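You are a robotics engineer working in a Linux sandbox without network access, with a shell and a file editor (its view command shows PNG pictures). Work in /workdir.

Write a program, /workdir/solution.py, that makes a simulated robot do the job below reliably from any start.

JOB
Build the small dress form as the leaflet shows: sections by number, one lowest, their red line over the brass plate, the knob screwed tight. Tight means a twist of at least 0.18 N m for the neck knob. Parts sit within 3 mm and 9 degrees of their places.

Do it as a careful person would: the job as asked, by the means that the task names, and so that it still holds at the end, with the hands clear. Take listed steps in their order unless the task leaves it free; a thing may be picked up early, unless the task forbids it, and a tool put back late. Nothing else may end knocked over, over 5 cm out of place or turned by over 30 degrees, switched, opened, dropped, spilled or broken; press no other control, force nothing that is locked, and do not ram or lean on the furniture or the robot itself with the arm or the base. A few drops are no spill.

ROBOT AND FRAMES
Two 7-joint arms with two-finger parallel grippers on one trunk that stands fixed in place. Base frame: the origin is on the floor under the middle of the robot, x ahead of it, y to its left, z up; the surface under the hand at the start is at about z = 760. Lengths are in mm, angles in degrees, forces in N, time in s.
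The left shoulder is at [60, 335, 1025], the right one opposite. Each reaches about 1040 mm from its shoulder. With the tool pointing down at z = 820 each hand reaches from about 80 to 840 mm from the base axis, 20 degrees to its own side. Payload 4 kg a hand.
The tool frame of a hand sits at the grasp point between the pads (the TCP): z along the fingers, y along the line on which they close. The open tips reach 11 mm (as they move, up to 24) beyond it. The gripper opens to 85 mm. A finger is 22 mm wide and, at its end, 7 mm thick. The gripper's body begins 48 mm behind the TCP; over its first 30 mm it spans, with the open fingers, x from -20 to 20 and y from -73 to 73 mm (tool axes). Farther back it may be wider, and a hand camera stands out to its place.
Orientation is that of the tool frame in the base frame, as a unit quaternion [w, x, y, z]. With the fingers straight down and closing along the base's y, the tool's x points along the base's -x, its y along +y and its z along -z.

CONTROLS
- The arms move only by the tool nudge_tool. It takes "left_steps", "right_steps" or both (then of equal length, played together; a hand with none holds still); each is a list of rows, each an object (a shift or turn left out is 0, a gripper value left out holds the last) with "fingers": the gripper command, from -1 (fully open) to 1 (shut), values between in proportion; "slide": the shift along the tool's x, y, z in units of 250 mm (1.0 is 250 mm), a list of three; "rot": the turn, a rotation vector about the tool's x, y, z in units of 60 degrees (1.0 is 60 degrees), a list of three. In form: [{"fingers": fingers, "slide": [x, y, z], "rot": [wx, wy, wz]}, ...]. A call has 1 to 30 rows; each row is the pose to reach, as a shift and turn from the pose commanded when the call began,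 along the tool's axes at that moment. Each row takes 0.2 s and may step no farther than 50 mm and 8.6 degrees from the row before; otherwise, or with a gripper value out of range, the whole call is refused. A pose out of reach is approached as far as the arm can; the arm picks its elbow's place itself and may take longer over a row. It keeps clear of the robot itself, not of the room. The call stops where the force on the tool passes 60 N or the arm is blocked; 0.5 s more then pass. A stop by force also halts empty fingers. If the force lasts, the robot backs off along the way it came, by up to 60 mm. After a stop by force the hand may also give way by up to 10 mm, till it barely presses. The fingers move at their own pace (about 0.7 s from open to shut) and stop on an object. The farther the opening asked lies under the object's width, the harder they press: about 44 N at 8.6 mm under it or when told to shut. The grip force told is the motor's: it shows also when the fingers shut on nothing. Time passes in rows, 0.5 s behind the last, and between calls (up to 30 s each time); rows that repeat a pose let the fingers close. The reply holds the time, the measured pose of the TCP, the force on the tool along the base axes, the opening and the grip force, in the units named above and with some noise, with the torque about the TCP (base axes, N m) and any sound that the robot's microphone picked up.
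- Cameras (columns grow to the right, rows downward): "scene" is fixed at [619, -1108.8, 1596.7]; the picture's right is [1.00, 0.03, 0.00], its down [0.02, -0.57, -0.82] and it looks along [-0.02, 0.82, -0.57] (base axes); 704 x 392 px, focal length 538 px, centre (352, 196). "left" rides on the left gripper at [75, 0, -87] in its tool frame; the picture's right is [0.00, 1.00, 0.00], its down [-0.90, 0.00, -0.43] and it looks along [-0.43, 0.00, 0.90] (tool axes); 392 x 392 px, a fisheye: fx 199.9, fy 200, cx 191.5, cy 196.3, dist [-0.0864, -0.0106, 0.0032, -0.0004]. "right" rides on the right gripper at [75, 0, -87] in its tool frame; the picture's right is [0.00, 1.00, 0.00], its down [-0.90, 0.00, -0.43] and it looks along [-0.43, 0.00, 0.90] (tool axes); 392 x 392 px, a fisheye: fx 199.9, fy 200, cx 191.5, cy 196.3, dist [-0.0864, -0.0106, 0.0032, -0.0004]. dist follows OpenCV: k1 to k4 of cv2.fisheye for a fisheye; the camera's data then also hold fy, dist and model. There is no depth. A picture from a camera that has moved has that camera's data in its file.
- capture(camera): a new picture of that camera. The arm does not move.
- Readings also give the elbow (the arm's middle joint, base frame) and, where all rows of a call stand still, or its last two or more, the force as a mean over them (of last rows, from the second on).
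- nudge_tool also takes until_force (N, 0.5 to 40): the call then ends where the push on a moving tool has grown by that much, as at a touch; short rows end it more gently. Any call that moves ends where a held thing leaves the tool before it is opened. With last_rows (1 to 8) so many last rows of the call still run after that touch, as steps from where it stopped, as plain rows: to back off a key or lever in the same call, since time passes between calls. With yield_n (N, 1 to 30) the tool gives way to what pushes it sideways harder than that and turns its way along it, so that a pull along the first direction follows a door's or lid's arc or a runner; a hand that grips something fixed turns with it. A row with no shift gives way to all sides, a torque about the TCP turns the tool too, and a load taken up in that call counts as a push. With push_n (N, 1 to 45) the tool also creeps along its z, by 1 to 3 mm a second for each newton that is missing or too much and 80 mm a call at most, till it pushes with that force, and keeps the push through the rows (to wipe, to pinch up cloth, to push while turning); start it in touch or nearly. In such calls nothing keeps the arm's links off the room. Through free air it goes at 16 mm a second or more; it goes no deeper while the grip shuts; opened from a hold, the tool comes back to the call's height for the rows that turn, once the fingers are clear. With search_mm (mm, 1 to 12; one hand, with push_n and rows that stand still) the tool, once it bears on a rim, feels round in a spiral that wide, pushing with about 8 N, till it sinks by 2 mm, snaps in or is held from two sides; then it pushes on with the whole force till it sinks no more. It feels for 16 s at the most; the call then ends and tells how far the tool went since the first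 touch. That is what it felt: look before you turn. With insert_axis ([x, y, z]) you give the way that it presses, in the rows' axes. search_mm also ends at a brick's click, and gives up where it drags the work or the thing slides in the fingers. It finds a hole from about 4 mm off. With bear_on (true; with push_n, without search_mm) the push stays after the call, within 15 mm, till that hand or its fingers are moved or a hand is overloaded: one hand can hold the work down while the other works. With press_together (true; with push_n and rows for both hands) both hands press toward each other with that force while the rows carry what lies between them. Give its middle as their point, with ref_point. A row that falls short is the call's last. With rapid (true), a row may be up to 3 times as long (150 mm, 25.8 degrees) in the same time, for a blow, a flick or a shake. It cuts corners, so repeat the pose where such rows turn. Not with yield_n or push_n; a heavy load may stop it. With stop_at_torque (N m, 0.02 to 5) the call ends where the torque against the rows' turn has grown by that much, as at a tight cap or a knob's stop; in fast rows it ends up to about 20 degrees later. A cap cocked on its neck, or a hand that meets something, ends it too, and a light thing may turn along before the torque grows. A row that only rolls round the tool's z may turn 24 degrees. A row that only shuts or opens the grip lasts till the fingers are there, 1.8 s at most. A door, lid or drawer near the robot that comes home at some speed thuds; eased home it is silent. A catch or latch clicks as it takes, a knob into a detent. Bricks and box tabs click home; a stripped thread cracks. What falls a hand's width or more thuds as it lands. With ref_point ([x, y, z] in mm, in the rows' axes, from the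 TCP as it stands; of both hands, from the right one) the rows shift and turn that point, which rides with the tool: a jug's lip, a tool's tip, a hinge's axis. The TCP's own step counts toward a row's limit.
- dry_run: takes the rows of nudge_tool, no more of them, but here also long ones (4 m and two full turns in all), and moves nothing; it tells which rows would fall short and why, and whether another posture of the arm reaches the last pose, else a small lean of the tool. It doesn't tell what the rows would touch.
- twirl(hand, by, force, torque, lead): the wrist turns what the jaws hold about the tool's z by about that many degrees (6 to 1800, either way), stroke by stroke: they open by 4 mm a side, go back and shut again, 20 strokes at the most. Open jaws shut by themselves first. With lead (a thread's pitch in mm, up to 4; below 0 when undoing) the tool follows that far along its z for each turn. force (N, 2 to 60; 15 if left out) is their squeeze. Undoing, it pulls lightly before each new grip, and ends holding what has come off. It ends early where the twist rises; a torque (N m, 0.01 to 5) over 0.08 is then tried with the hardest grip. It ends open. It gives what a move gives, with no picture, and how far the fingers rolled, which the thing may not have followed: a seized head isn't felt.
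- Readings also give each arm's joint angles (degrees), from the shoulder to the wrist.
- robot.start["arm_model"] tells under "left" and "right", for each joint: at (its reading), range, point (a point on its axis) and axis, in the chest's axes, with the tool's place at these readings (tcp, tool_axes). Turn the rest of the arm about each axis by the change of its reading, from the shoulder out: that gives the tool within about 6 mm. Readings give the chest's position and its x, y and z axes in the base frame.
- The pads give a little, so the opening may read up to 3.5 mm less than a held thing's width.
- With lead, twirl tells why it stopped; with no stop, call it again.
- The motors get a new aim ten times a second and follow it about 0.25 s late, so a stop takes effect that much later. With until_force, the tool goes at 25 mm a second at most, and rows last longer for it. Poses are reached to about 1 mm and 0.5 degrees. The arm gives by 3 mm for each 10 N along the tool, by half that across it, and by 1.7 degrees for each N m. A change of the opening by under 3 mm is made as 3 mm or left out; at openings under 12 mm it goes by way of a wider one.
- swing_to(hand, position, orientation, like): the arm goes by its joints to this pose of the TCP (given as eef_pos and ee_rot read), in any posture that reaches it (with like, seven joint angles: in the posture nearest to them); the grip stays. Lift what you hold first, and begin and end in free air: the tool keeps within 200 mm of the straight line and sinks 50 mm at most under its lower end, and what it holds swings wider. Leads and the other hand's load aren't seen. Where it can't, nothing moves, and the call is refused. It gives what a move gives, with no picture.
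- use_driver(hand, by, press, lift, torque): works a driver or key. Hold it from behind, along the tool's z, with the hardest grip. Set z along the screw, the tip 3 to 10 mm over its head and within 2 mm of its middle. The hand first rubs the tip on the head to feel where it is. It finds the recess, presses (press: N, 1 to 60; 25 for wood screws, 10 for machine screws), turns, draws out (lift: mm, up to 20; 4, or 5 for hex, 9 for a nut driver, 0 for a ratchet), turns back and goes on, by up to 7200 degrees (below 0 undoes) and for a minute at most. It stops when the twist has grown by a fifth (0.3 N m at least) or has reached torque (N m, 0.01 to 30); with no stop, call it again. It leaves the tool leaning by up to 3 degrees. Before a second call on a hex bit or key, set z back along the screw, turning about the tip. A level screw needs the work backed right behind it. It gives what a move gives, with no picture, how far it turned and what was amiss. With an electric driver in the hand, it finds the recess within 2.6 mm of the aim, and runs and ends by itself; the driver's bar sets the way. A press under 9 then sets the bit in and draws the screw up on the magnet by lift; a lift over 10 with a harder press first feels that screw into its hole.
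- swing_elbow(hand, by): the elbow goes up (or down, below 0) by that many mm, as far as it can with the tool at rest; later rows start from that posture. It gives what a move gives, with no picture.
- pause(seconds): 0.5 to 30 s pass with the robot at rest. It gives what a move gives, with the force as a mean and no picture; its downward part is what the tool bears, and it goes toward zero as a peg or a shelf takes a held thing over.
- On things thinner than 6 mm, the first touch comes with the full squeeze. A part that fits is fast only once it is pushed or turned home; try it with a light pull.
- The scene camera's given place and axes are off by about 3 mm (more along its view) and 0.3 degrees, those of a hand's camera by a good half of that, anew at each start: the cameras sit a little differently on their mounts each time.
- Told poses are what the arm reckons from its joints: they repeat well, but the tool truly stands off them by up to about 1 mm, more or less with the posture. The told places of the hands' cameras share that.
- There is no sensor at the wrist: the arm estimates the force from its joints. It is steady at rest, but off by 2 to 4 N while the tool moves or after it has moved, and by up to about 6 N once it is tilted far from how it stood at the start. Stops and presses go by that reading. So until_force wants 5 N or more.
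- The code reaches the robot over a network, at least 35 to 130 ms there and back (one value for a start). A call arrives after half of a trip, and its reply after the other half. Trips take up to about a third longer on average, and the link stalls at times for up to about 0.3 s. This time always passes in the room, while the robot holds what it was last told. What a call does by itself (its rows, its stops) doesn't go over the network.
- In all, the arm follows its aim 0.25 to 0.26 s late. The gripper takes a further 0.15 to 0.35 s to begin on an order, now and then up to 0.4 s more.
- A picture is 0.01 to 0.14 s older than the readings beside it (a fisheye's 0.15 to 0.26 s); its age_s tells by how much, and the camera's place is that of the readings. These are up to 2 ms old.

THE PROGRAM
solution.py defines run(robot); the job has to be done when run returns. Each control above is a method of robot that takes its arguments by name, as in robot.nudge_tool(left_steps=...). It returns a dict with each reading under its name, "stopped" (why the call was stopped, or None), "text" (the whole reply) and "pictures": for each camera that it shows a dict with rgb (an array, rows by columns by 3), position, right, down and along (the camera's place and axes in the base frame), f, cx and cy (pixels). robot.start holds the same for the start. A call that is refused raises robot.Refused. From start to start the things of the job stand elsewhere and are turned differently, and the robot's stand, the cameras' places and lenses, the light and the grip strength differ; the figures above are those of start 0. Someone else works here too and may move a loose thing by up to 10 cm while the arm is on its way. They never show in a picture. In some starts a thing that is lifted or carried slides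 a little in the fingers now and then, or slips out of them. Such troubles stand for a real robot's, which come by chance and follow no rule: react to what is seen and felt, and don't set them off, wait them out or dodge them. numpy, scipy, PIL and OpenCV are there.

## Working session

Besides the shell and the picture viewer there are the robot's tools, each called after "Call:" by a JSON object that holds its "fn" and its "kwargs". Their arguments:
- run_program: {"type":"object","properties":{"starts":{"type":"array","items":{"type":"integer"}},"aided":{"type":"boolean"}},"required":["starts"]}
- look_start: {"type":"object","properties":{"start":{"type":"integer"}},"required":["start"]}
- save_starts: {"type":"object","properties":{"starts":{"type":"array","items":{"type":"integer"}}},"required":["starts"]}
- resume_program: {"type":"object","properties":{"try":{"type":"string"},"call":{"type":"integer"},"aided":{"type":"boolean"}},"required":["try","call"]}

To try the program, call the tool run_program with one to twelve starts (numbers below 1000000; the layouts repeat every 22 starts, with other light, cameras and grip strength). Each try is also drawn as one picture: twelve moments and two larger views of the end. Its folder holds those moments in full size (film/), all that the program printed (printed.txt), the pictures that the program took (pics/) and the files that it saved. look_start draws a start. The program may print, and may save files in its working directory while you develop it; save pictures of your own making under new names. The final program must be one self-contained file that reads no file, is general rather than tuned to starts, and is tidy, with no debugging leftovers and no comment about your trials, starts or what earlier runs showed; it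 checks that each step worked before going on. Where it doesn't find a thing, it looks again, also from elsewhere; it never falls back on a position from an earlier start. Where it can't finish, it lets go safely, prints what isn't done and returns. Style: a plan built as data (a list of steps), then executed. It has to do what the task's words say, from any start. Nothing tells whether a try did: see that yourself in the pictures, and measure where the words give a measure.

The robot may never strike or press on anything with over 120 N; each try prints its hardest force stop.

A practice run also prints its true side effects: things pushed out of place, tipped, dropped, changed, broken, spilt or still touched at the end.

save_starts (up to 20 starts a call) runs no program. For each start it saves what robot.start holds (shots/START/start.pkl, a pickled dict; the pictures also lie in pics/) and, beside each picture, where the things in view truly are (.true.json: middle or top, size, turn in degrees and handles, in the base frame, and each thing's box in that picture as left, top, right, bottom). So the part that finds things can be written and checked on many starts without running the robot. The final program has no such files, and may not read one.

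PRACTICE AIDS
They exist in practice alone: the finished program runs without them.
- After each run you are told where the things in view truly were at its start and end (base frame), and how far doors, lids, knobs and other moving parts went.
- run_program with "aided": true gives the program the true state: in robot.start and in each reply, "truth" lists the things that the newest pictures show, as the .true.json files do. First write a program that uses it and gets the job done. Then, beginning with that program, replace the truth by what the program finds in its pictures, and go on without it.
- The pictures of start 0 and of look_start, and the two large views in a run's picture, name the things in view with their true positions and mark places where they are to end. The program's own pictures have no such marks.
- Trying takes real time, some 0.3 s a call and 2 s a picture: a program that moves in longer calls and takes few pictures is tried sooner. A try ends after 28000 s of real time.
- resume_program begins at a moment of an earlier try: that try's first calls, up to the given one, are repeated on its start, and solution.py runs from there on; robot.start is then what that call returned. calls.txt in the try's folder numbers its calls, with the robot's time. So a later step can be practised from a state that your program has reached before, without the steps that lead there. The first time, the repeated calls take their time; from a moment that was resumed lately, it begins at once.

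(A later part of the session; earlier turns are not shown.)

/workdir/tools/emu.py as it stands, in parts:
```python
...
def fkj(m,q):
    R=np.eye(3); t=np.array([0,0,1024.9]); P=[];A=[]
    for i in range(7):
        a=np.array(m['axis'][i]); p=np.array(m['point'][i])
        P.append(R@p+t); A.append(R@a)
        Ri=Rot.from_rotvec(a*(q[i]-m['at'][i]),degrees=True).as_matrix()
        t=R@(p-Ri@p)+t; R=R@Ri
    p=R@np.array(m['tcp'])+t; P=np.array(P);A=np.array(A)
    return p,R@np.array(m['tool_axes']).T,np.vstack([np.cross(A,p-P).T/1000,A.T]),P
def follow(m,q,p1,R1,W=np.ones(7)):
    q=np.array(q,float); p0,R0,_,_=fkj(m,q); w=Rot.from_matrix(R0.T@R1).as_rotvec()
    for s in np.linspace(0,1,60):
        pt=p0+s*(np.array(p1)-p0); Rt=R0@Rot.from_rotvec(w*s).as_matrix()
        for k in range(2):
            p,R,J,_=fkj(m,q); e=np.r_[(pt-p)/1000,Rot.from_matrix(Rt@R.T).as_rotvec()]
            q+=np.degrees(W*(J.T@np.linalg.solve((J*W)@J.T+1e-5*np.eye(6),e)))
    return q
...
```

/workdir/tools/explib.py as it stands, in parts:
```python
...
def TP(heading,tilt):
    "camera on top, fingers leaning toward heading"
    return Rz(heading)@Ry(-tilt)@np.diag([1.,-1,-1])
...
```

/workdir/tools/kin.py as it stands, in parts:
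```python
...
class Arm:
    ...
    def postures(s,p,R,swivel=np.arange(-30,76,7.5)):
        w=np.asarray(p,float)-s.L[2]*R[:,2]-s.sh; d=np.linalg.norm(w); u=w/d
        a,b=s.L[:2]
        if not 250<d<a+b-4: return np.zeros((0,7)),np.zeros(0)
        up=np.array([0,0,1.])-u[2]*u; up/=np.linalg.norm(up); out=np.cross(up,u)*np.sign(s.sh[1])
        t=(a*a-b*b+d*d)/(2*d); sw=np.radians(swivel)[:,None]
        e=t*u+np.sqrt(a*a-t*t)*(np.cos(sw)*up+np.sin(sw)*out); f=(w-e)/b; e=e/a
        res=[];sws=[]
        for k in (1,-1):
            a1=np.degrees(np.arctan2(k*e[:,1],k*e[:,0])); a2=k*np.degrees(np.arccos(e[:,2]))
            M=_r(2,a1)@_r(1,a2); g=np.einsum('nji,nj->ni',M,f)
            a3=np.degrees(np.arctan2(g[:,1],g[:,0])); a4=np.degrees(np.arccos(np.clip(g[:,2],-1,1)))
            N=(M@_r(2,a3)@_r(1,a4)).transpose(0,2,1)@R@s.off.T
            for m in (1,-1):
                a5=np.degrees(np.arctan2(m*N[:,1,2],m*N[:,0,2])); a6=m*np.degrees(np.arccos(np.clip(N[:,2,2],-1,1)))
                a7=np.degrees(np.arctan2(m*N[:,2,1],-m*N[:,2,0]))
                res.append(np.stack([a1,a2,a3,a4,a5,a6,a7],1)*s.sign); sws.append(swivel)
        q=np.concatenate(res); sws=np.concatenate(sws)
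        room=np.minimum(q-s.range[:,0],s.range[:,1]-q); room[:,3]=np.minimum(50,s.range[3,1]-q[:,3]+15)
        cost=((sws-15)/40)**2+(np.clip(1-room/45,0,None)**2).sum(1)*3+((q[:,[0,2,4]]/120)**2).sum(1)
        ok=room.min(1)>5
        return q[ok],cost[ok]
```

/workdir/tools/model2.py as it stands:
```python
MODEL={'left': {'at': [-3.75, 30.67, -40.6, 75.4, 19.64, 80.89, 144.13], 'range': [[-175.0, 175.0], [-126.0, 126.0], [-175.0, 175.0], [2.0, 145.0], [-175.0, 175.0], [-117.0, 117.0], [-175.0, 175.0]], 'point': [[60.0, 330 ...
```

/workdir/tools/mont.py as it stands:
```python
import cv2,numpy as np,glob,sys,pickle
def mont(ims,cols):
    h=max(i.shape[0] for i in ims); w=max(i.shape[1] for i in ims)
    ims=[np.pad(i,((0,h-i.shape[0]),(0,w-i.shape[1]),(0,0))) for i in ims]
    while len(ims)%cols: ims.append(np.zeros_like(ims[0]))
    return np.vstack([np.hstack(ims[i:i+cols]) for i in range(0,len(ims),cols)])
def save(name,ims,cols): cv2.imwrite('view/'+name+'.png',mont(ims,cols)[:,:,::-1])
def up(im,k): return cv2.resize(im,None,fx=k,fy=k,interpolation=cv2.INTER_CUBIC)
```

Call:
{"fn": "resume_program", "kwargs": {"try": "012_start2", "call": 73, "aided": true}}

```text
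start 2: the program ran to its end; ended at 174 s after 85 calls; force stops 0; side effects: df hip is still touched; picture: runs/013_start2/film.png
truly, at the start (base frame, mm): form foot middle [582.0, -27.0, 777.0], turned 146.0 degrees; form pole middle [734.0, -259.0, 770.0], turned 166.0 degrees; hem spacer middle [730.0, 4.0, 770.0], turned -13.0 degrees; hem section middle [326.0, 209.0, 772.0], turned -26.0 degrees; hip section middle [526.0, -196.0, 772.0], turned 32.0 degrees; belly section middle [588.0, 140.0, 771.0], turned -41.0 degrees; waist section middle [650.0, -294.0, 771.0], turned 163.0 degrees; rib section middle [353.0, 50.0, 771.0], turned 59.0 degrees; bust section middle [527.0, 231.0, 773.0], turned -45.0 degrees; shoulder section middle [437.0, 114.0, 773.0], turned -33.0 degrees; form neck middle [437.0, -112.0, 770.0], turned -91.0 degrees; neck knob middle [674.0, -129.0, 775.0], turned 27.0 degrees; leaflet middle [773.0, 260.0, 893.0], turned -63.0 degrees
truly, at the end (base frame, mm): form foot middle [572.0, -24.0, 777.0], turned 145.0 degrees; form pole middle [572.0, -25.0, 892.0], turned 145.0 degrees; hem spacer middle [730.0, 4.0, 770.0], turned -13.0 degrees; hem section middle [326.0, 209.0, 772.0], turned -26.0 degrees; hip section middle [544.0, -62.0, 1025.0], turned -19.0 degrees; belly section middle [588.0, 140.0, 771.0], turned -41.0 degrees; waist section middle [650.0, -294.0, 771.0], turned 163.0 degrees; rib section middle [353.0, 50.0, 771.0], turned 59.0 degrees; bust section middle [527.0, 231.0, 773.0], turned -45.0 degrees; shoulder section middle [437.0, 114.0, 773.0], turned -33.0 degrees; form neck middle [437.0, -112.0, 770.0], turned -91.0 degrees; neck knob middle [674.0, -129.0, 775.0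], turned 27.0 degrees; leaflet middle [773.0, 260.0, 893.0], turned -63.0 degrees
-62.0, 1029.0], -19.0, 23)]
right to [ 567.3  -19.2 1045. ] err [-24.3 -41.3  -2.8] 29.34 stop None F [-0.6, -3.6, 0.9] gap 57.6 J [68.6, 87.9, 149.0, 85.3, 91.5, -116.4, -175.0] []
right to [ 568.2  -18.  1043. ] err [-25.2 -42.6  -0.7] 29.34 stop None F [-0.6, -3.6, 1.0] gap 57.6 J [68.6, 87.9, 149.0, 85.3, 91.5, -116.5, -175.0] []
right to [ 568.2  -18.  1041. ] err [-25.2 -42.6   1.3] 29.34 stop None F [-0.5, -3.7, 1.0] gap 57.6 J [68.6, 87.9, 149.0, 85.3, 91.5, -116.5, -175.0] []
right to [568.2 -18.  997. ] err [-26.1 -41.4  44.2] 28.93 stop None F [-0.3, -3.6, 0.6] gap 57.6 J [70.2, 87.4, 147.0, 85.9, 93.2, -114.0, -175.1] []
OFFSET (0, 3) sank -4.2000000000000455 [-0.3, -3.6, 0.6] 57.6
[('form pole', [572.0, -25.0, 892.0], 145.0, 0), ('hip section', [545.0, -62.0, 1027.0], -19.0, 23)]
right to [ 568.2  -18.  1045. ] err [-25.9 -41.6  -3.8] 28.93 stop None F [-0.1, -3.5, 0.5] gap 57.6 J [70.2, 87.4, 147.0, 85.9, 93.2, -114.0, -175.1] []
right to [ 565.6  -21.6 1043. ] err [-23.3 -38.   -1.8] 28.93 stop None F [-0.3, -3.6, 0.7] gap 57.6 J [70.2, 87.4, 147.0, 85.9, 93.2, -114.0, -175.1] []
right to [ 565.6  -21.6 1041. ] err [-23.3 -38.    0.2] 28.93 stop None F [0.2, -3.4, 0.6] gap 57.6 J [70.2, 87.4, 147.0, 85.9, 93.2, -114.0, -175.1] []
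right to [565.6 -21.6 997. ] err [-23.3 -38.1  44. ] 28.83 stop None F [-0.1, -3.4, 0.3] gap 57.6 J [69.5, 87.9, 148.1, 85.8, 92.3, -115.1, -175.1] []
OFFSET (0, -1.5) sank -4.0 [-0.1, -3.4, 0.3] 57.6
[('form pole', [572.0, -25.0, 892.0], 145.0, 0), ('hip section', [545.0, -62.0, 1027.0], -19.0, 23)]
right to [ 565.6  -21.6 1045. ] err [-23.6 -38.4  -4.1] 28.37 stop None F [-0.4, -3.0, 0.4] gap 57.6 J [68.1, 89.3, 151.0, 85.9, 90.5, -117.4, -175.4] []
right to [ 564.7  -22.9 1043. ] err [-22.8 -37.   -2.3] 28.37 stop None F [-0.4, -2.7, 0.3] gap 57.6 J [68.2, 89.3, 150.9, 85.9, 90.5, -117.3, -175.4] []
right to [ 564.7  -22.9 1041. ] err [-22.8 -37.   -0.3] 28.37 stop None F [-0.5, -2.7, 0.1] gap 57.6 J [68.2, 89.3, 150.9, 85.9, 90.5, -117.3, -175.4] []
right to [564.7 -22.9 997. ] err [-23.8 -37.1  42.2] 27.91 stop None F [-0.2, -2.5, -0.1] gap 57.6 J [68.5, 89.8, 151.1, 86.7, 90.6, -117.0, -175.3] []
OFFSET (0, -3) sank -2.2000000000000455 [-0.2, -2.5, -0.1] 57.6
[('form pole', [572.0, -25.0, 892.0], 145.0, 0), ('hip section', [544.0, -62.0, 1025.0], -19.0, 22)]
right to [ 564.7  -22.9 1045. ] err [-23.7 -37.3  -5.8] 27.49 stop None F [-0.5, -2.9, 0.0] gap 57.6 J [69.8, 89.3, 149.3, 87.2, 92.1, -114.8, -175.3] []
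```

```bash
cd /workdir; head -n 16 runs/013_start2/printed.txt | cut -c1-300
```

```text
{'name': 'hip section', 'centre': [526.0, -196.0, 772.0], 'size': [88.0, 58.0, 24.0], 'yaw': 32.0, 'tilt': 0, 'foot_top_z': [760.0, 784.0]}
right grip 74.4 0.1 [-0.7, -1.4, 1.2] None
right to [ 519.2 -200.2  842. ] err [-0.6  0.   0.1] 0.28 stop None F [-0.5, -1.9, 0.7] gap 74.4 J [2.5, 43.3, 5.6, 144.9, 33.2, -63.8, 1.2] []
right to [ 519.2 -200.2  782. ] err [-0.2  0.3  0.1] 0.33 stop None F [-0.1, -2.3, 0.7] gap 74.4 J [2.5, 56.8, 5.3, 143.3, 30.3, -74.3, 7.0] []
right grip 57.6 22.4 [0.2, -3.0, 1.0] None
right to [ 519.2 -200.2  822. ] err [-0.4 -0.2  0.2] 0.22 stop None F [0.7, -1.8, -1.5] gap 57.6 J [2.2, 47.7, 5.0, 144.6, 31.7, -67.1, 4.0] []
right to [ 519.2 -200.2 1072. ] err [-1.2 -1.1 -0.5] 0.31 stop None F [-0.4, -2.3, -1.7] gap 57.6 J [-15.0, 0.1, -13.4, 128.8, 91.8, -26.9, -71.4] []
right to [ 560 -130 1090] err [-0.8  1.3  2.2] 0.63 stop None F [-0.6, -1.1, 0.1] gap 57.6 J [58.5, 26.3, 56.3, 75.9, 157.5, -73.7, -174.5] []
right to [ 540  -20 1090] err [  9.6 -53.2  -0.8] 21.87 stop None F [-1.6, -2.7, -0.7] gap 57.6 J [64.6, 69.7, 132.1, 71.2, 98.6, -117.5, -175.5] []
right to [ 523.9    9.4 1075. ] err [ 24.4 -81.4  13.8] 42.23 stop None F [-1.8, -1.9, 0.1] gap 57.6 J [65.4, 70.2, 132.7, 72.0, 98.9, -116.9, -175.3] []
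{'name': 'hip section', 'centre': [548.0, -72.0, 1075.0], 'size': [88.0, 58.0, 24.0], 'yaw': -14.0, 'tilt': 37, 'foot_top_z': [1038.0, 1111.0]} {'name': 'form pole', 'centre': [572.0, -25.0, 892.0], 'size': [30.0, 30.0, 246.0], 'yaw': 145.0, 'tilt': 0, 'foot_top_z': [769.0, 1015.0]} [ 548.3  -72.  1
right to [ 566.4  -20.4 1043. ] err [-19.  -50.6  44.2] 41.01 stop None F [-1.2, -2.6, 0.1] gap 57.6 J [65.6, 71.5, 134.7, 72.7, 98.0, -117.5, -175.5] []
right to [ 566.4  -20.4 1041. ] err [-19.8 -49.1  45. ] 40.64 stop None F [-0.6, -2.2, 0.3] gap 57.6 J [66.0, 71.9, 134.9, 73.5, 98.0, -117.0, -175.4] []
right to [566.4 -20.4 997. ] err [-19.4 -47.9  69.3] 33.05 stop None F [-0.3, -1.7, -1.2] gap 57.6 J [67.4, 80.5, 143.6, 81.3, 93.5, -116.6, -175.4] []
OFFSET (0, 0) sank -29.299999999999955 [-0.3, -1.7, -1.2] 57.6
[('form pole', [572.0, -25.0, 892.0], 145.0, 0), ('hip section', [549.0, -69.0, 1052.0], -18.0, 28)]
```

```bash
cd /workdir; cat > tools/t1.py <<'EOF'
import json,numpy as np,sys
sys.path.insert(0,'tools')
def things(s):
    T={}
    for c in('scene','left','right'):
        j=json.load(open(f'shots/{s}/pics/000_{c}.true.json'))
        for t in (j if isinstance(j,list) else j['things']): T[t['name']]=t
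    return T
if __name__=='__main__':
  for s in range(22):
    T=things(s)
    if s+22<40: T={**things(s+22),**T}
    p=T['form pole'];c=np.array(p['centre'][:2]);f=T['form foot']
    o=[]
    for y in(330,-330):
        d=c-[60,y]; o.append('r%4d rel%5d'%(np.hypot(*d),(p['yaw']-90-np.degrees(np.arctan2(d[1],d[0]))+180)%360-180))
    print(s,len(T),'pole',c,int((p['yaw']-90+180)%360-180),o,'foot',f['centre'][:2],f['yaw'],'knob',T.get('neck knob',{}).get('centre'))
  print(list(T))
EOF
python3 tools/t1.py; python3 -c "
import sys; sys.path.insert(0,'tools')
from emu import *
m=MODEL['right']
print(follow(m,[2.2,47.7,5.0,144.6,31.7,-67.1,4.0],[519.2,-200.2,1072],TP(32,55)))
print(follow(m,[-15.0,0.1,-13.4,128.8,91.8,-26.9,-71.4],[560,-130,1090],TP(10,15)))
"
```

```text
0 14 pole [ 794. -288.] -45 ['r 959 rel   -4', 'r 735 rel  -48'] foot [727.0, 67.0] -40.0 knob [850.0, -33.0, 775.0]
1 13 pole [ 957. -102.] -58 ['r 995 rel  -32', 'r 925 rel  -72'] foot [685.0, 118.0] 143.0 knob [744.0, -88.0, 775.0]
2 14 pole [ 734. -259.] 76 ['r 895 rel  117', 'r 677 rel   69'] foot [582.0, -27.0] 146.0 knob [674.0, -129.0, 775.0]
3 13 pole [765.  25.] -67 ['r 768 rel  -43', 'r 789 rel  -93'] foot [528.0, -11.0] -14.0 knob [732.0, -185.0, 775.0]
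4 14 pole [ 917. -150.] -90 ['r 982 rel  -60', 'r 875 rel -101'] foot [587.0, -41.0] -91.0 knob [681.0, -270.0, 775.0]
5 13 pole [ 750. -188.] -108 ['r 862 rel  -71', 'r 704 rel -119'] foot [581.0, 127.0] -43.0 knob [696.0, -135.0, 775.0]
6 14 pole [770. -95.] 16 ['r 827 rel   46', 'r 747 rel   -2'] foot [674.0, 10.0] 138.0 knob [733.0, -211.0, 775.0]
7 13 pole [ 982. -114.] 9 ['r1023 rel   34', 'r 946 rel   -4'] foot [585.0, -11.0] 125.0 knob [709.0, -156.0, 775.0]
8 13 pole [601. -74.] -140 ['r 675 rel -103', 'r 598 rel -165'] foot [562.0, 121.0] -22.0 knob [621.0, -8.0, 775.0]
9 13 pole [853. -70.] -91 ['r 888 rel  -64', 'r 834 rel -109'] foot [624.0, -81.0] 16.0 knob [670.0, -219.0, 775.0]
10 14 pole [ 718. -149.] 49 ['r 813 rel   85', 'r 682 rel   33'] foot [689.0, 35.0] -79.0 knob [647.0, -111.0, 775.0]
11 13 pole [ 926. -119.] -79 ['r 975 rel  -51', 'r 891 rel  -92'] foot [686.0, 107.0] -116.0 knob [773.0, 5.0, 775.0]
12 14 pole [ 651. -155.] -36 ['r 764 rel    3', 'r 616 rel  -52'] foot [709.0, -31.0] -48.0 knob [674.0, -212.0, 775.0]
13 13 pole [ 809. -476.] 118 ['r1100 rel  165', 'r 763 rel  129'] foot [656.0, -148.0] -66.0 knob [784.0, -216.0, 775.0]
14 14 pole [790. -45.] 28 ['r 820 rel   55', 'r 783 rel    6'] foot [672.0, 4.0] -125.0 knob [651.0, -140.0, 775.0]
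15 13 pole [ 876. -187.] 7 ['r 965 rel   39', 'r 828 rel   -2'] foot [661.0, -47.0] 50.0 knob [474.0, -135.0, 775.0]
16 13 pole [ 639. -296.] 87 ['r 852 rel  134', 'r 579 rel   83'] foot [689.0, 31.0] -63.0 knob [778.0, -144.0, 775.0]
17 14 pole [ 652. -157.] -105 ['r 766 rel  -65', 'r 616 rel -121'] foot [680.0, 39.0] 169.0 knob [636.0, -92.0, 775.0]
18 13 pole [ 766. -339.] 60 ['r 972 rel  103', 'r 706 rel   60'] foot [725.0, -63.0] 7.0 knob [721.0, -264.0, 775.0]
19 13 pole [718. -98.] 162 ['r 784 rel -164', 'r 697 rel  142'] foot [654.0, 66.0] -63.0 knob [772.0, -187.0, 775.0]
20 12 pole [ 841. -224.] -27 ['r 957 rel    8', 'r 788 rel  -34'] foot [586.0, -45.0] 49.0 knob [736.0, -234.0, 775.0]
21 12 pole [674. -80.] 46 ['r 738 rel   79', 'r 662 rel   23'] foot [751.0, 132.0] 133.0 knob [758.0, -67.0, 775.0]
['form foot', 'form pole', 'hem spacer', 'hem section', 'hip section', 'belly section', 'waist section', 'rib section', 'bust section', 'shoulder section', 'form neck', 'neck knob']
[ -7.2  -0.   -5.9 128.6  92.8 -26.7 -72.6]
[  14.5   21.3  -14.3   74.6  190.1  -70.5 -199.4]
```

```bash
mkdir -p /workdir/src; cd /workdir; cat > src/a_base.py <<'EOF'
"""Builds the small dress form: pole, spacer, seven sections, neck and knob.

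Lengths are in mm, angles in degrees, forces in N.  Poses are 4 x 4 matrices in the base frame.
"""
from collections import namedtuple
from functools import lru_cache
from itertools import product

import cv2
import numpy as np
from scipy import ndimage, optimize
from scipy.sparse.csgraph import dijkstra
from scipy.spatial import Delaunay
from scipy.spatial.transform import Rotation

# ---------------------------------------------------------------- the job and its things

Shape = namedtuple("Shape", "length width height")
SHAPES = {
    "foot": Shape(128, 128, 34), "block": Shape(90, 90, 34), "pole": Shape(246, 10, 10),
    "spacer": Shape(40, 40, 20), "hem": Shape(88, 57, 24), "hip": Shape(88, 58, 24),
    "belly": Shape(83, 54, 22), "waist": Shape(67, 46, 22), "rib": Shape(73, 51, 22),
    "bust": Shape(83, 56, 26), "shoulder": Shape(89, 49, 26), "neck": Shape(29, 29, 20),
    "knob": Shape(28, 28, 30), "leaflet": Shape(420, 193, 265),
}
SECTIONS = ("hem", "hip", "belly", "waist", "rib", "bust", "shoulder")
STACK = ("spacer",) + SECTIONS + ("neck",)

TABLE = 760.0
SOCKET_TOP = TABLE + 34       # the foot's boss
POLE_MIDDLE = TABLE + 132     # of the pole when it is seated
COLLAR_TOP = TABLE + 38       # the stack begins here
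STUD_TIP = TABLE + 255
COLLAR_AT = -96.0             # along the pole, from its middle
POLE_SLOPE = 2.7              # a lying pole is propped up by its collar
SIDES = ("left", "right")


class Trouble(Exception):
    """A step did not work."""


def seat_height(name):
    """Height of a part's underside in the finished form."""
    below = STACK[:STACK.index(name)] if name in STACK else STACK
    return COLLAR_TOP + sum(SHAPES[part].height for part in below)


# ---------------------------------------------------------------- poses

X, Y, Z = np.eye(3)


def turn(axis, degrees):
    """Rotation matrices about one unit axis by any array of angles."""
    a = np.radians(degrees)[..., None, None]
    k = np.cross(np.eye(3), axis)
    return np.eye(3) + np.sin(a) * k + (1 - np.cos(a)) * (k @ k)


def frame(rotation, position):
    pose = np.zeros(np.shape(rotation)[:-2] + (4, 4))
    pose[..., :3, :3], pose[..., :3, 3], pose[..., 3, 3] = rotation, position, 1
    return pose


def shifted(pose, by):
    return frame(pose[:3, :3], pose[:3, 3] + by)


def swivelled(pose, degrees, about):
    """The pose turned about the vertical through a point."""
    spin = turn(Z, degrees)
    return frame(spin @ pose[:3, :3], about + spin @ (pose[:3, 3] - about))


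def placed(pose, points):
    return points @ pose[..., :3, :3].swapaxes(-1, -2) + pose[..., None, :3, 3]


def direction(heading):
    return turn(Z, heading)[..., 0]


def heading_of(vector):
    return np.degrees(np.arctan2(vector[1], vector[0]))


def wrapped(angle, period=360):
    return (angle + period / 2) % period - period / 2


def leaning(heading, tilt):
    """Tool axes with the fingers leaning from straight down toward a heading, camera in front."""
    return turn(Z, heading) @ turn(Y, -tilt) @ np.diag([1.0, -1.0, -1.0])


def between(start, end, step, angle):
    """Poses along the straight way from start (left out) to end."""
    shift = end[:3, 3] - start[:3, 3]
    spin = Rotation.from_matrix(start[:3, :3].T @ end[:3, :3]).as_rotvec()
    count = int(np.ceil(max(np.linalg.norm(shift) / step, np.degrees(np.linalg.norm(spin)) / angle, 1)))
    share = np.arange(1, count + 1)[:, None] / count
    return frame(start[:3, :3] @ Rotation.from_rotvec(share * spin).as_matrix(), start[:3, 3] + share * shift)


def traced(poses, step, angle):
    """The first pose, and poses along straight ways through the others."""
    legs = [between(a, b, step, angle) for a, b in zip(poses, poses[1:])]
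    return np.concatenate([poses[0][None]] + legs)


def lying_pose(name, place):
    """Pose of a thing at a place (x, y, yaw) on the table.

    A part's origin is the middle of its underside, with its red line toward -y.
    The pole's origin is its middle, with z toward its stud, which is also where its yaw points.
    """
    x, y, yaw = place
    if name == "pole":
        return frame(turn(Z, yaw) @ turn(Y, 90 + POLE_SLOPE), (x, y, TABLE + 10.5))
    return frame(turn(Z, yaw), (x, y, TABLE))


# ---------------------------------------------------------------- shapes to keep apart

def solid(x, y, yaw, length, width, top, rounding=None):
    """An upright prism with rounded corners that stands on the table."""
    radius = width / 2 if rounding is None else rounding
    return (x, y, *direction(yaw)[:2], length / 2 - radius, width / 2 - radius, radius, top)


def solids_of(name, place):
    x, y, yaw = place
    length, width, height = SHAPES[name]
    along, across = direction(yaw), direction(yaw + 90)
    if name == "foot":
        return [solid(x, y, 0, length, width, TABLE + 20), solid(x, y, 0, 44, 44, SOCKET_TOP)]
    if name == "pole":
        collar = place[:2] + COLLAR_AT * along[:2]
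        return [solid(x, y, yaw, length, 14, TABLE + 21), solid(*collar, yaw + 90, 30, 6, TABLE + 30)]
    if name == "leaflet":
        steps = [(share * width / 2, 1 - share) for share in np.arange(8) / 8]
        return [solid(*(place[:2] + back * across[:2]), yaw, length + 20, left * width + 20,
                      TABLE + min(1.0, 1.45 * (1 - left) + 0.25) * height + 10, 5) for back, left in steps]
    return [solid(x, y, yaw, length, width, TABLE + height, 3 if name == "block" else None)]


def clearance(points, solids):
    """Distance of each point from the nearest solid."""
    least = np.full(points.shape[:-1], 1e3)
    for x, y, cos, sin, half_x, half_y, radius, top in solids:
        low = points[..., 2] < top + 100
        dx, dy, z = (points[low] - (x, y, 0)).T
        u, v = np.abs(cos * dx + sin * dy) - half_x, np.abs(cos * dy - sin * dx) - half_y
        side = np.hypot(np.maximum(u, 0), np.maximum(v, 0)) + np.minimum(np.maximum(u, v), 0) - radius
        least[low] = np.minimum(least[low], np.maximum(side, z - top))
    return least


def box_points(*spans, spacing=16):
    """Points on the faces of a box."""
    axes = [np.linspace(low, high, int(np.ceil(abs(high - low) / spacing)) + 1) for low, high in spans]
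    grid = np.stack(np.meshgrid(*axes, indexing="ij"), -1)
    outer = np.ones(grid.shape[:3], bool)
    outer[1:-1, 1:-1, 1:-1] = False
    return grid[outer]


def ring_points(length, width, levels, count=14):
    ring = direction(np.arange(count) * 360 / count) * (length / 2, width / 2, 0)
    return np.concatenate([ring + level * Z for level in levels])


def tip_reach(gap):
    """How far the finger tips reach beyond the TCP."""
    return np.interp(gap, (0, 25, 40, 55, 70, 85), (23.9, 23.8, 22.4, 20, 16.3, 11))


@lru_cache(maxsize=None)
def hand_points(gap):
    """Points on the hand with this opening, in the tool frame."""
    tip, pad = tip_reach(gap), gap / 2
    finger = np.concatenate([
        box_points((-11, 11), (pad, pad + 7.5), (tip - 24, tip), spacing=12),
        box_points((-14, 14), (pad, pad + 22), (tip - 56, tip - 36), spacing=28),
        box_points((-20, 20), (20, min(pad + 42, 73)), (-78, -48), spacing=30)])
    return np.concatenate([
        finger, finger * (1, -1, 1),
        ring_points(92, 92, (-90, -125, -160, -200, -240)),
        box_points((-60, -40), (-16, 16), (-115, -80), spacing=20),
        box_points((63, 95), (-14, 14), (-118, -80), spacing=20),
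        box_points((55, 80), (-45, 45), (-165, -137), spacing=30)])


def part_points(name):
    """Points on a part, in its own frame."""
    length, width, height = SHAPES[name]
    if name == "pole":
        return np.concatenate([ring_points(12, 12, np.linspace(-length / 2, length / 2, 14), 4),
                               ring_points(30, 30, [COLLAR_AT], 8)])
    return ring_points(length, width, (0, height))


EOF
cat > src/b_arm.py <<'EOF'
# ---------------------------------------------------------------- arm kinematics

class Arm:
    """Kinematics of one arm, from the model that the robot gives."""

    LINK_RADIUS = 50
    LEVERS = np.radians([750, 800, 500, 620, 300, 320, 120])    # hand travel for one degree of each joint

    def __init__(self, model, chest):
        self.points, self.axes = np.array(model["point"]) + chest, np.array(model["axis"])
        self.axes /= np.linalg.norm(self.axes, axis=1, keepdims=True)
        self.at, self.limits = np.array(model["at"]), np.array(model["range"])
        self.tool = frame(Rotation.from_matrix(np.transpose(model["tool_axes"])).as_matrix(), model["tcp"] + chest)
        self.shoulder = np.append(self.points[0, :2], self.points[1, 2])
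        chain = np.vstack([self.points[[1, 3, 5]], self.tool[:3, 3]])
        self.lengths = np.linalg.norm(np.diff(chain, axis=0), axis=1)
        self.signs, rotation = np.ones(7), np.eye(3)
        for i, axis in enumerate((Z, Y, Z, Y, Z, Y, Z)):
            self.signs[i] = np.sign(rotation @ axis @ self.axes[i])
            rotation = rotation @ turn(axis, self.signs[i] * self.at[i])
        self.flange = rotation.T @ self.tool[:3, :3]

    def forward(self, joints):
        """Tool poses, joint points and joint axes for rows of joint angles."""
        moved = np.broadcast_to(np.eye(4), (len(joints), 4, 4))
        points, axes = [], []
        for point, axis, angle in zip(self.points, self.axes, (joints - self.at).T):
            points.append(moved[:, :3, :3] @ point + moved[:, :3, 3])
            axes.append(moved[:, :3, :3] @ axis)
            spin = turn(axis, angle)
            moved = moved @ frame(spin, point - spin @ point)
        return moved @ self.tool, np.stack(points, 1), np.stack(axes, 1)

    def link_points(self, joints):
        """Tool poses, and points along the middle of the links."""
        tool, points, _ = self.forward(joints)
        shoulder, elbow, wrist = points[:, 1], points[:, 3], points[:, 5]
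        upper = [shoulder + share * (elbow - shoulder) for share in (0.5, 0.67, 0.83)]
        lower = [elbow + share * (wrist - elbow) for share in np.linspace(0, 1, 7)]
        return tool, np.stack(upper + lower + [wrist + 50 * tool[:, :3, 2]], 1)

    def approach(self, joints, pose):
        """One least-motion step toward a pose, as the robot takes it.  Also tells the miss before it."""
        tool, points, axes = self.forward(joints)
        jacobian = np.concatenate([np.cross(axes, tool[:, None, :3, 3] - points) / 1000, axes], 2)
        spin = (pose[:3, :3] @ tool[:, :3, :3].swapaxes(1, 2))
        spin = (spin - spin.swapaxes(1, 2))[:, (2, 0, 1), (1, 2, 0)] / 2
        miss = np.concatenate([(pose[:3, 3] - tool[:, :3, 3]) / 1000, spin], 1)
        weights = np.linalg.solve(jacobian.swapaxes(1, 2) @ jacobian + 1e-5 * np.eye(6), miss[..., None])
        return joints + np.degrees(jacobian @ weights)[..., 0], 1000 * np.linalg.norm(miss, axis=1)

    def follow(self, joints, poses):
        """Joint angles (pose by posture by joint) along the poses, and which postures get through."""
        track, through = [], np.ones(len(joints), bool)
        for pose in poses:
            for _ in range(3):
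                joints, miss = self.approach(joints, pose)
            through &= (miss < 2) & (self.room(joints).min(1) > 7)
            track.append(joints)
        return np.array(track), through

    def room(self, joints):
        return np.minimum(joints - self.limits[:, 0], self.limits[:, 1] - joints)

    def reaches(self, poses):
        """Whether the wrist can be where each of the poses needs it."""
        wrists = poses[:, :3, 3] - self.lengths[2] * poses[:, :3, 2]
        distance = np.linalg.norm(wrists - self.shoulder, axis=1)
        return 260 < distance.min() and distance.max() < self.lengths[:2].sum() - 7

    def postures(self, pose):
        """Joint angles that come close to a pose, with the elbow up at several swivels."""
        upper, fore, hand = self.lengths
        wrist = pose[:3, 3] - hand * pose[:3, 2] - self.shoulder
        distance = np.linalg.norm(wrist)
        along = wrist / distance
        up = Z - along[2] * along
        up /= np.linalg.norm(up)
        out = np.cross(up, along) * np.sign(self.shoulder[1])
        foot = (upper ** 2 - fore ** 2 + distance ** 2) / (2 * distance)
        swivel = np.radians(np.arange(-36, 73, 12))[:, None]
        elbow = foot * along + np.sqrt(upper ** 2 - foot ** 2) * (np.cos(swivel) * up + np.sin(swivel) * out)

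        def aim(vectors, sign):
            first = np.degrees(np.arctan2(sign * vectors[:, 1], sign * vectors[:, 0]))
            second = sign * np.degrees(np.arccos(np.clip(vectors[:, 2], -1, 1)))
            return first, second, turn(Z, first) @ turn(Y, second)

        found = []
        for shoulder_sign, wrist_sign in product((1, -1), repeat=2):
            q1, q2, arm = aim(elbow / upper, shoulder_sign)
            q3, q4, bend = aim(np.einsum("nji,nj->ni", arm, (wrist - elbow) / fore), 1)
            rest = (arm @ bend).swapaxes(1, 2) @ pose[:3, :3] @ self.flange.T
            q5, q6, _ = aim(rest[:, :, 2], wrist_sign)
            q7 = np.degrees(np.arctan2(wrist_sign * rest[:, 2, 1], -wrist_sign * rest[:, 2, 0]))
            found.append(np.stack([q1, q2, q3, q4, q5, q6, q7], 1) * self.signs)
        found = np.concatenate(found)
        return found[(self.room(found).min(1) > 5) & (np.abs(found[:, [0, 2]]).max(1) < 115)]

    def strain(self, joints):
        """Cost of a posture, in seconds of travel that are worth spending to avoid it."""
        near_limit = np.clip(1 - self.room(joints) / (40, 30, 40, 15, 40, 30, 30), 0, None)
        return 6 * (near_limit ** 2).sum(-1) + ((joints[..., [0, 2, 4]] / (60, 50, 110)) ** 2).sum(-1)


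def swing_time(start, end):
    return np.abs(start - end).max(-1) / 19


EOF
cat > src/c_plan.py <<'EOF'
# ---------------------------------------------------------------- planning

Grasp = namedtuple("Grasp", "pose held opening tilt")     # held: the part's pose in the tool frame
Visit = namedtuple("Visit", "poses entry exit cost")      # straight moves, with the postures that allow them
Move = namedtuple("Move", "side grasp pick target place cost")

HOVER = 70              # height of the hand over a grasp, before and after it
THREADING_TILT = 55     # leaves the hole free of the gripper and its camera
SPARE_OPENING = 18
PARK = (320, 520, 1120)


def grasps(name, place):
    """Ways to take a thing that lies on the table, with the pads upright and their lowest corner just off it."""
    x, y, yaw = place
    width = SHAPES[name].width
    reach, pose = tip_reach(width), lying_pose(name, place)
    middle = np.array([x, y, TABLE + 2.5])
    if name == "pole":
        middle -= 10 * direction(yaw)
        ways = product((0, 180), (0, -20, 20, 35, 50))
    elif name == "knob":
        middle[2] += 6
        ways = product(range(0, 360, 20), (0, 15, 25, 40))
    else:
        ways = product((0, 180) if name in SECTIONS else range(0, 360, 30), (THREADING_TILT, 0, 25))
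    for offset, tilt in ways:
        sin, cos = np.sin(np.radians(tilt)), np.cos(np.radians(tilt))
        tcp = middle - 12 * sin * direction(yaw + offset) + (reach * cos + 11 * abs(sin)) * Z
        tool = frame(leaning(yaw + offset, tilt), tcp)
        yield Grasp(tool, np.linalg.inv(tool) @ pose, min(width + SPARE_OPENING, 85), tilt)


def backed_off(pose, distance):
    """The pose drawn back level, against the way that the fingers point, and a little up."""
    forward = pose[:3, 2] * (1, 1, 0)
    return shifted(pose, 20 * Z - distance * forward / np.linalg.norm(forward))


class Planner:
    """Finds grasps, postures and ways among the things on the table."""

    def __init__(self, start):
        chest = np.array(start["chest position"], float)
        self.arms = {side: Arm(start["arm_model"][side], chest) for side in SIDES}
        self.places = {}        # name: (x, y, yaw) of what stands on the table
        self.built = []         # what is on the foot
        self.known_table = []   # points where something has stood
        self.random = np.random.default_rng(0)

    def solids(self, side, without=()):
        """What this arm has to keep clear of, with the other arm parked."""
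        other = -np.sign(self.arms[side].shoulder[1])
        solids = [solid(0, 0, 0, 140, 140, 2000), solid(60, other * 330, 0, 130, 130, 2000),
                  solid(190, other * 470, other * 30, 520, 200, 2000)]
        for name, place in self.places.items():
            if name not in without:
                solids += solids_of(name, place)
        if self.built and "form" not in without:
            x, y, yaw = self.places["foot"]
            solids.append(solid(x, y, 0, 14, 14, STUD_TIP))
            for name in self.built[1:]:
                length, width, height = SHAPES[name]
                solids.append(solid(x, y, yaw, length, width, seat_height(name) + height))
        return solids

    def visit(self, side, poses, opening, without=(), joints=None):
        """The postures in which the hand can go straight through these poses, or None."""
        arm, way = self.arms[side], traced(poses, 30, 10)
        if not arm.reaches(way):
            return None
        hand = placed(way, hand_points(opening))
        if hand[..., 2].min() < TABLE + 0.5 or clearance(hand, self.solids(side, without)).min() < 4:
            return None
        joints = arm.postures(way[0]) if joints is None else joints[None]
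        if not len(joints):
            return None
        track, good = arm.follow(joints, way)
        links = arm.link_points(track.reshape(-1, 7))[1].reshape(*track.shape[:2], -1, 3)
        free = np.minimum(clearance(links, self.solids(side)), links[..., 2] - TABLE)
        good &= free.min((0, 2)) > arm.LINK_RADIUS + 25
        if not good.any():
            return None
        return Visit(poses, track[0, good], track[-1, good], arm.strain(track[:, good]).max(0))

    def way(self, side, start, end, points):
        """Joint angles to swing through so that the points (in the tool frame) and the links stay clear."""
        arm, solids = self.arms[side], self.solids(side)

        def free(joints):
            tool, links = arm.link_points(joints)
            hand = placed(tool, points)
            return np.minimum(np.minimum(clearance(hand, solids), hand[..., 2] - TABLE - 20).min(1),
                              np.minimum(clearance(links, solids), links[..., 2] - TABLE).min(1) - arm.LINK_RADIUS)

        def needed(joints):
            """Close to either end, the clearance there has to do."""
            travel = np.abs(joints[:, None] - ends) @ arm.LEVERS
            return np.minimum(35, (at_ends - 3 + 0.1 * travel).min(1))

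        def passable(a, b):
            joints = np.linspace(a, b, int(np.abs(a - b) @ arm.LEVERS / 35) + 2)
            return (free(joints) >= needed(joints)).all()

        ends = np.array([start, end])
        at_ends = np.minimum(free(ends), 35)
        if passable(start, end):
            return [end]
        for spread in (15, 30, 50):
            nodes = start + self.random.random((150, 1)) * (end - start) + self.random.normal(0, spread, (150, 7))
            nodes = nodes[(free(nodes) > 40) & (arm.room(nodes).min(1) > 10)]
            nodes = np.concatenate([ends, nodes[:50]])
            cost = swing_time(nodes[:, None], nodes) + 1 + 0.1 * np.add.outer(*[arm.strain(nodes)] * 2)
            checked = set()
            for _ in range(120):
                before = dijkstra(cost, indices=1, return_predecessors=True)[1]
                if before[0] < 0:
                    break
                chain = [0]
                while chain[-1] != 1:
                    chain.append(before[chain[-1]])
                for a, b in zip(chain, chain[1:]):
                    if (a, b) not in checked and not passable(nodes[a], nodes[b]):
                        cost[a, b] = cost[b, a] = 0
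                        break
                    checked.add((a, b))
                else:
                    return list(nodes[chain[1:]])
        return None

    def table_visit(self, side, name, tool, opening):
        above = shifted(tool, HOVER * Z)
        return self.visit(side, [above, tool, above], opening, without=[name])

    def mountings(self, side, name, grasp):
        """The part's poses on the form that this grasp can bring it to, each with the hand's visit."""
        x, y, yaw = self.places["foot"]
        release = np.linalg.inv(grasp.held)
        if name == "knob":
            heading = heading_of(np.array([x, y]) - self.arms[side].shoulder[:2])
            yaws = [heading - heading_of(release[:3, 0])]
        elif name in SECTIONS:
            yaws = [yaw]
        else:
            yaws = yaw + np.arange(4) * 90
        for yaw in yaws:
            target = frame(turn(Z, yaw), (x, y, POLE_MIDDLE if name == "pole" else seat_height(name)))
            tool = target @ release
            if name == "knob":
                poses = [shifted(tool, 60 * Z), tool]
            elif name == "pole" and -0.65 < tool[2, 2] < 0.1:
                poses = [shifted(tool, 70 * Z), tool, backed_off(tool, 70)]
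            elif name in STACK and grasp.tilt == THREADING_TILT:
                poses = [shifted(tool, (STUD_TIP + 35 - target[2, 3]) * Z), tool, backed_off(tool, 90)]
            else:
                continue
            visit = self.visit(side, poses, grasp.opening, without=["form", name])
            if visit:
                yield target, visit

    @staticmethod
    def joined(side, grasp, pick, target, place, joints):
        """The move with the cheapest pair of postures for picking and placing."""
        cost = (swing_time(joints[side], pick.entry) + pick.cost)[:, None] + place.cost \
            + swing_time(pick.exit[:, None], place.entry)
        i, j = np.unravel_index(cost.argmin(), cost.shape)
        return Move(side, grasp, pick, target, place, cost[i, j]), i

    def direct_moves(self, name, place, joints):
        """Moves that bring the part from this place onto the form."""
        for side, grasp in product(SIDES, grasps(name, place)):
            if name in STACK and grasp.tilt != THREADING_TILT:
                continue
            pick = self.table_visit(side, name, grasp.pose, grasp.opening)
            for target, visit in self.mountings(side, name, grasp) if pick else ():
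                move, i = self.joined(side, grasp, pick, target, visit, joints)
                yield move._replace(pick=Visit(pick.poses, *(item[i:i + 1] for item in pick[1:])))

    def free_spots(self, name):
        """Places on the table, between the things, with room for this part; the handiest first."""
        table = Delaunay(self.known_table)
        grid = np.stack(np.meshgrid(np.arange(300, 800, 35.0), np.arange(-450, 450, 35.0)), -1).reshape(-1, 2)
        grid = grid[table.find_simplex(grid) >= 0]
        solids = self.solids("left", [name]) + self.solids("right", [name])
        spots = []
        for yaw in range(0, 360, 30):
            outline = np.array([placed(lying_pose(name, (*xy, yaw)), part_points(name)) for xy in grid])
            room = clearance(outline, solids).min(1)
            on_table = (table.find_simplex(outline[..., :2]) >= 0).all(1) if name == "pole" else True
            for xy, free in zip(*(values[(room > 22) & on_table] for values in (grid, room))):
                offsets = [xy - arm.shoulder[:2] for arm in self.arms.values()]
                awkward = min(abs(np.linalg.norm(d) - 620) / 60 + abs(wrapped(yaw - heading_of(d), 180)) / 30
                              for d in offsets)
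                spots.append((awkward - min(free, 70) / 25 + np.linalg.norm(xy - self.places[name][:2]) / 250,
                              (*xy, yaw)))
        return [np.array(spot) for _, spot in sorted(spots)]

    def staging_move(self, name, joints):
        """A move that lays the part down where it can be taken for mounting, or None."""
        picks = [(side, grasp, self.table_visit(side, name, grasp.pose, grasp.opening))
                 for side, grasp in product(SIDES, grasps(name, self.places[name]))]
        picks = sorted((pick for pick in picks if pick[2]), key=lambda pick: abs(pick[1].tilt))[:8]
        for spot in self.free_spots(name)[:300] if picks else ():
            if next(self.direct_moves(name, spot, joints), None) is None:
                continue
            target, moves = lying_pose(name, spot), []
            for side, grasp, pick in picks:
                visit = self.table_visit(side, name, target @ np.linalg.inv(grasp.held), grasp.opening)
                if visit:
                    move, i = self.joined(side, grasp, pick, target, visit, joints)
                    moves.append(move._replace(pick=Visit(pick.poses, *(item[i:i + 1] for item in pick[1:]))))
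            if moves:
                return min(moves, key=lambda move: move.cost + abs(move.grasp.tilt) / 20)
        return None


EOF
cat > tools/t2.py <<'EOF'
import sys,pickle,time,json
sys.path.insert(0,'tools')
exec(''.join(open('src/'+f).read() for f in ['a_base.py','b_arm.py','c_plan.py']))
from t1 import things
NAMES={'form foot':'foot','form pole':'pole','hem spacer':'spacer','form neck':'neck','neck knob':'knob','leaflet':'leaflet','pole block':'block',**{n+' section':n for n in SECTIONS}}
def setup(s):
    st=pickle.load(open(f'shots/{s}/start.pkl','rb')); P=Planner(st); T=things(s)
    if s+22<40: T={**things(s+22),**T}
    for k,t in T.items():
        if k in NAMES: P.places[NAMES[k]]=np.array([*t['centre'][:2],t['yaw']-(90 if k=='form pole' else 0)],float)
    P.places.setdefault('leaflet',np.array([850,330,-63.]))
    P.known_table=[p[:2] for p in P.places.values()]
    return st,P
if __name__=='__main__':
  for s in map(int,sys.argv[1:]):
    st,P=setup(s); J={k:np.array([0,20,0,80,0,80,0.]) for k in SIDES}; out=[]
    for n in ('pole',)+STACK+('knob',):
        t=time.time()
        m=min(P.direct_moves(n,P.places[n],J),key=lambda m:m.cost,default=None)
        if m: o=f'{n}:{m.side[0]}{m.grasp.tilt}/{m.cost:.0f}'
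        else:
            m=P.staging_move(n,J)
            o=f'{n}:STAGE {m.side[0]}{m.grasp.tilt}' if m else f'{n}:NONE!!!'
        out.append(o+f'({time.time()-t:.0f}s)'); del P.places[n]; P.built.append(n)
    print(s,' '.join(out),flush=True)
EOF
(python3 tools/t2.py $(seq 0 10) > /tmp/o1 2>&1 & python3 tools/t2.py $(seq 11 21) > /tmp/o2 2>&1; wait); cat /tmp/o1 /tmp/o2
```

```text
0 pole:STAGE r20(1s) spacer:r55/9(0s) hem:STAGE l0(0s) hip:STAGE r0(0s) belly:STAGE l0(0s) waist:l55/11(0s) rib:l55/15(0s) bust:l55/11(0s) shoulder:l55/11(0s) neck:r55/9(0s) knob:r40/4(0s)
1 pole:NONE!!!(0s) spacer:l55/9(0s) hem:l55/16(0s) hip:l55/13(0s) belly:l55/18(0s) waist:STAGE r0(0s) rib:STAGE l0(1s) bust:STAGE l0(0s) shoulder:STAGE l0(1s) neck:l55/9(0s) knob:l25/4(1s)
2 pole:r0/12(0s) spacer:r55/10(0s) hem:STAGE l0(0s) hip:STAGE r0(0s) belly:STAGE l0(0s) waist:r55/12(0s) rib:STAGE l0(1s) bust:STAGE l0(0s) shoulder:STAGE l0(0s) neck:r55/10(0s) knob:r15/4(1s)
3 pole:STAGE l20(1s) spacer:r55/10(0s) hem:l55/15(0s) hip:l55/11(0s) belly:l55/13(0s) waist:STAGE r0(0s) rib:r55/13(0s) bust:STAGE l0(0s) shoulder:l55/13(0s) neck:l55/9(0s) knob:r15/3(1s)
4 pole:NONE!!!(0s) spacer:l55/10(0s) hem:STAGE l0(0s) hip:STAGE r0(0s) belly:STAGE r0(1s) waist:l55/10(0s) rib:r55/16(0s) bust:l55/13(0s) shoulder:STAGE l0(0s) neck:r55/9(0s) knob:r15/4(1s)
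5 pole:r35/10(0s) spacer:r55/8(0s) hem:NONE!!!(8s) hip:NONE!!!(10s) belly:NONE!!!(8s) waist:STAGE r0(0s) rib:STAGE l0(0s) bust:STAGE l0(0s) shoulder:l55/14(0s) neck:r55/8(0s) knob:r15/5(1s)
6 pole:STAGE r20(1s) spacer:r55/9(0s) hem:r55/14(0s) hip:STAGE r0(0s) belly:STAGE l0(0s) waist:STAGE r0(0s) rib:r55/14(0s) bust:l55/12(0s) shoulder:r55/10(0s) neck:r55/10(0s) knob:r15/4(1s)
7 pole:STAGE r50(1s) spacer:r55/10(0s) hem:r55/15(0s) hip:STAGE r0(0s) belly:STAGE l0(0s) waist:STAGE r0(0s) rib:r55/18(0s) bust:STAGE l0(0s) shoulder:STAGE l0(0s) neck:r55/10(0s) knob:r15/3(1s)
8 pole:r20/8(0s) spacer:l55/11(1s) hem:r55/14(0s) hip:r55/14(0s) belly:STAGE l0(0s) waist:STAGE r0(0s) rib:r55/13(0s) bust:STAGE l0(0s) shoulder:STAGE l0(0s) neck:r55/8(0s) knob:l15/4(2s)
9 pole:NONE!!!(0s) spacer:r55/7(0s) hem:l55/18(0s) hip:STAGE r0(0s) belly:STAGE l0(0s) waist:STAGE r0(0s) rib:r55/12(0s) bust:l55/14(0s) shoulder:l55/14(0s) neck:r55/8(0s) knob:r15/4(1s)
10 pole:NONE!!!(0s) spacer:r55/9(1s) hem:r55/9(0s) hip:l55/12(0s) belly:STAGE l0(0s) waist:r55/15(0s) rib:r55/17(0s) bust:l55/12(0s) shoulder:l55/10(0s) neck:r55/7(0s) knob:l25/4(1s)
11 pole:NONE!!!(0s) spacer:r55/10(0s) hem:l55/15(0s) hip:r55/15(0s) belly:STAGE l0(0s) waist:r55/10(0s) rib:STAGE l0(1s) bust:STAGE l0(1s) shoulder:STAGE l0(0s) neck:NONE!!!(0s) knob:r25/4(0s)
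12 pole:r-20/7(0s) spacer:r55/9(0s) hem:STAGE l0(0s) hip:r55/19(0s) belly:l55/9(0s) waist:STAGE r0(0s) rib:l55/18(0s) bust:l55/12(0s) shoulder:r55/14(0s) neck:l55/9(0s) knob:l25/4(1s)
13 pole:r35/10(0s) spacer:r55/9(0s) hem:STAGE l0(1s) hip:r55/14(0s) belly:STAGE l0(1s) waist:STAGE r0(1s) rib:l55/12(0s) bust:l55/10(0s) shoulder:r55/14(0s) neck:l55/8(0s) knob:r15/4(0s)
14 pole:STAGE r20(1s) spacer:l55/8(0s) hem:STAGE r0(1s) hip:r55/14(0s) belly:STAGE l0(1s) waist:STAGE r0(0s) rib:STAGE l0(1s) bust:STAGE l0(0s) shoulder:r55/9(0s) neck:l55/9(0s) knob:l25/4(1s)
15 pole:STAGE r35(1s) spacer:r55/10(0s) hem:STAGE l0(1s) hip:r55/11(0s) belly:STAGE l0(1s) waist:STAGE r0(1s) rib:STAGE l0(1s) bust:STAGE l0(0s) shoulder:STAGE l0(1s) neck:r55/8(0s) knob:l25/5(2s)
16 pole:r-20/10(0s) spacer:r55/9(0s) hem:l55/13(0s) hip:STAGE r0(0s) belly:STAGE l25(0s) waist:STAGE r25(1s) rib:STAGE r0(1s) bust:l55/11(0s) shoulder:l55/11(0s) neck:r55/9(0s) knob:r25/4(0s)
17 pole:r0/9(0s) spacer:r55/8(0s) hem:STAGE l0(0s) hip:l55/12(0s) belly:l55/13(0s) waist:r55/14(0s) rib:r55/14(0s) bust:r55/11(0s) shoulder:STAGE l0(1s) neck:l55/9(0s) knob:l15/4(1s)
18 pole:r0/13(0s) spacer:l55/8(0s) hem:l55/16(0s) hip:STAGE r0(0s) belly:l55/12(0s) waist:STAGE r0(0s) rib:r55/12(0s) bust:l55/13(0s) shoulder:l55/14(0s) neck:r55/9(0s) knob:r25/5(1s)
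19 pole:l35/8(0s) spacer:r55/7(0s) hem:l55/12(0s) hip:l55/13(0s) belly:STAGE l0(0s) waist:STAGE r0(0s) rib:l55/20(0s) bust:l55/12(0s) shoulder:l55/14(0s) neck:r55/8(0s) knob:r25/4(0s)
20 pole:STAGE r20(1s) spacer:l55/7(0s) hem:STAGE l0(0s) hip:l55/13(0s) belly:l55/17(0s) waist:STAGE r0(0s) rib:STAGE l0(1s) bust:r55/14(0s) shoulder:l55/19(0s) neck:r55/8(0s) knob:r15/3(1s)
21 pole:r0/9(0s) spacer:r55/8(0s) hem:l55/16(0s) hip:l55/13(0s) belly:NONE!!!(0s) waist:STAGE r0(0s) rib:l55/15(0s) bust:STAGE l25(1s) shoulder:STAGE l0(0s) neck:NONE!!!(0s) knob:l25/4(0s)
```

```bash
cd /workdir; cat > tools/t3.py <<'EOF'
import sys; sys.path.insert(0,'tools')
from t2 import *
from mont import save
def plot(P,s):
    xs=np.arange(1100,200,-2.5); ys=np.arange(550,-600,-2.5)
    G=np.stack([*np.meshgrid(xs,ys,indexing='ij'),np.full((len(xs),len(ys)),765.)],-1)
    im=np.full(G.shape,255,np.uint8)
    for n,p in P.places.items():
        im[clearance(G,solids_of(n,p))<0]=(200,170,120)
    for n,p in P.places.items():
        c=(int((550-p[1])/2.5),int((1100-p[0])/2.5)); d=direction(p[2])
        cv2.line(im,c,(int(c[0]-d[1]*15),int(c[1]-d[0]*15)),(255,0,0)); cv2.putText(im,n[:4],(c[0]-12,c[1]+12),0,.35,(0,0,0))
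    for y in(330,-330): cv2.circle(im,(int((550-y)/2.5),int(1040/2.5)),int(728/2.5),(0,160,0))
    cv2.putText(im,str(s),(5,20),0,.7,(0,0,255)); return im
if __name__=='__main__':
    save('a',[plot(setup(int(s))[1],s) for s in sys.argv[1:]],3)
    for s in sys.argv[1:]: print(s,'leaflet' in {**things(int(s)),**(things(int(s)+22) if int(s)<18 else {})})
EOF
python3 tools/t3.py 1 4 9 11 5 10 21 7 13
```

```text
1 True
4 True
9 True
11 True
5 True
10 True
21 False
7 True
13 False
```

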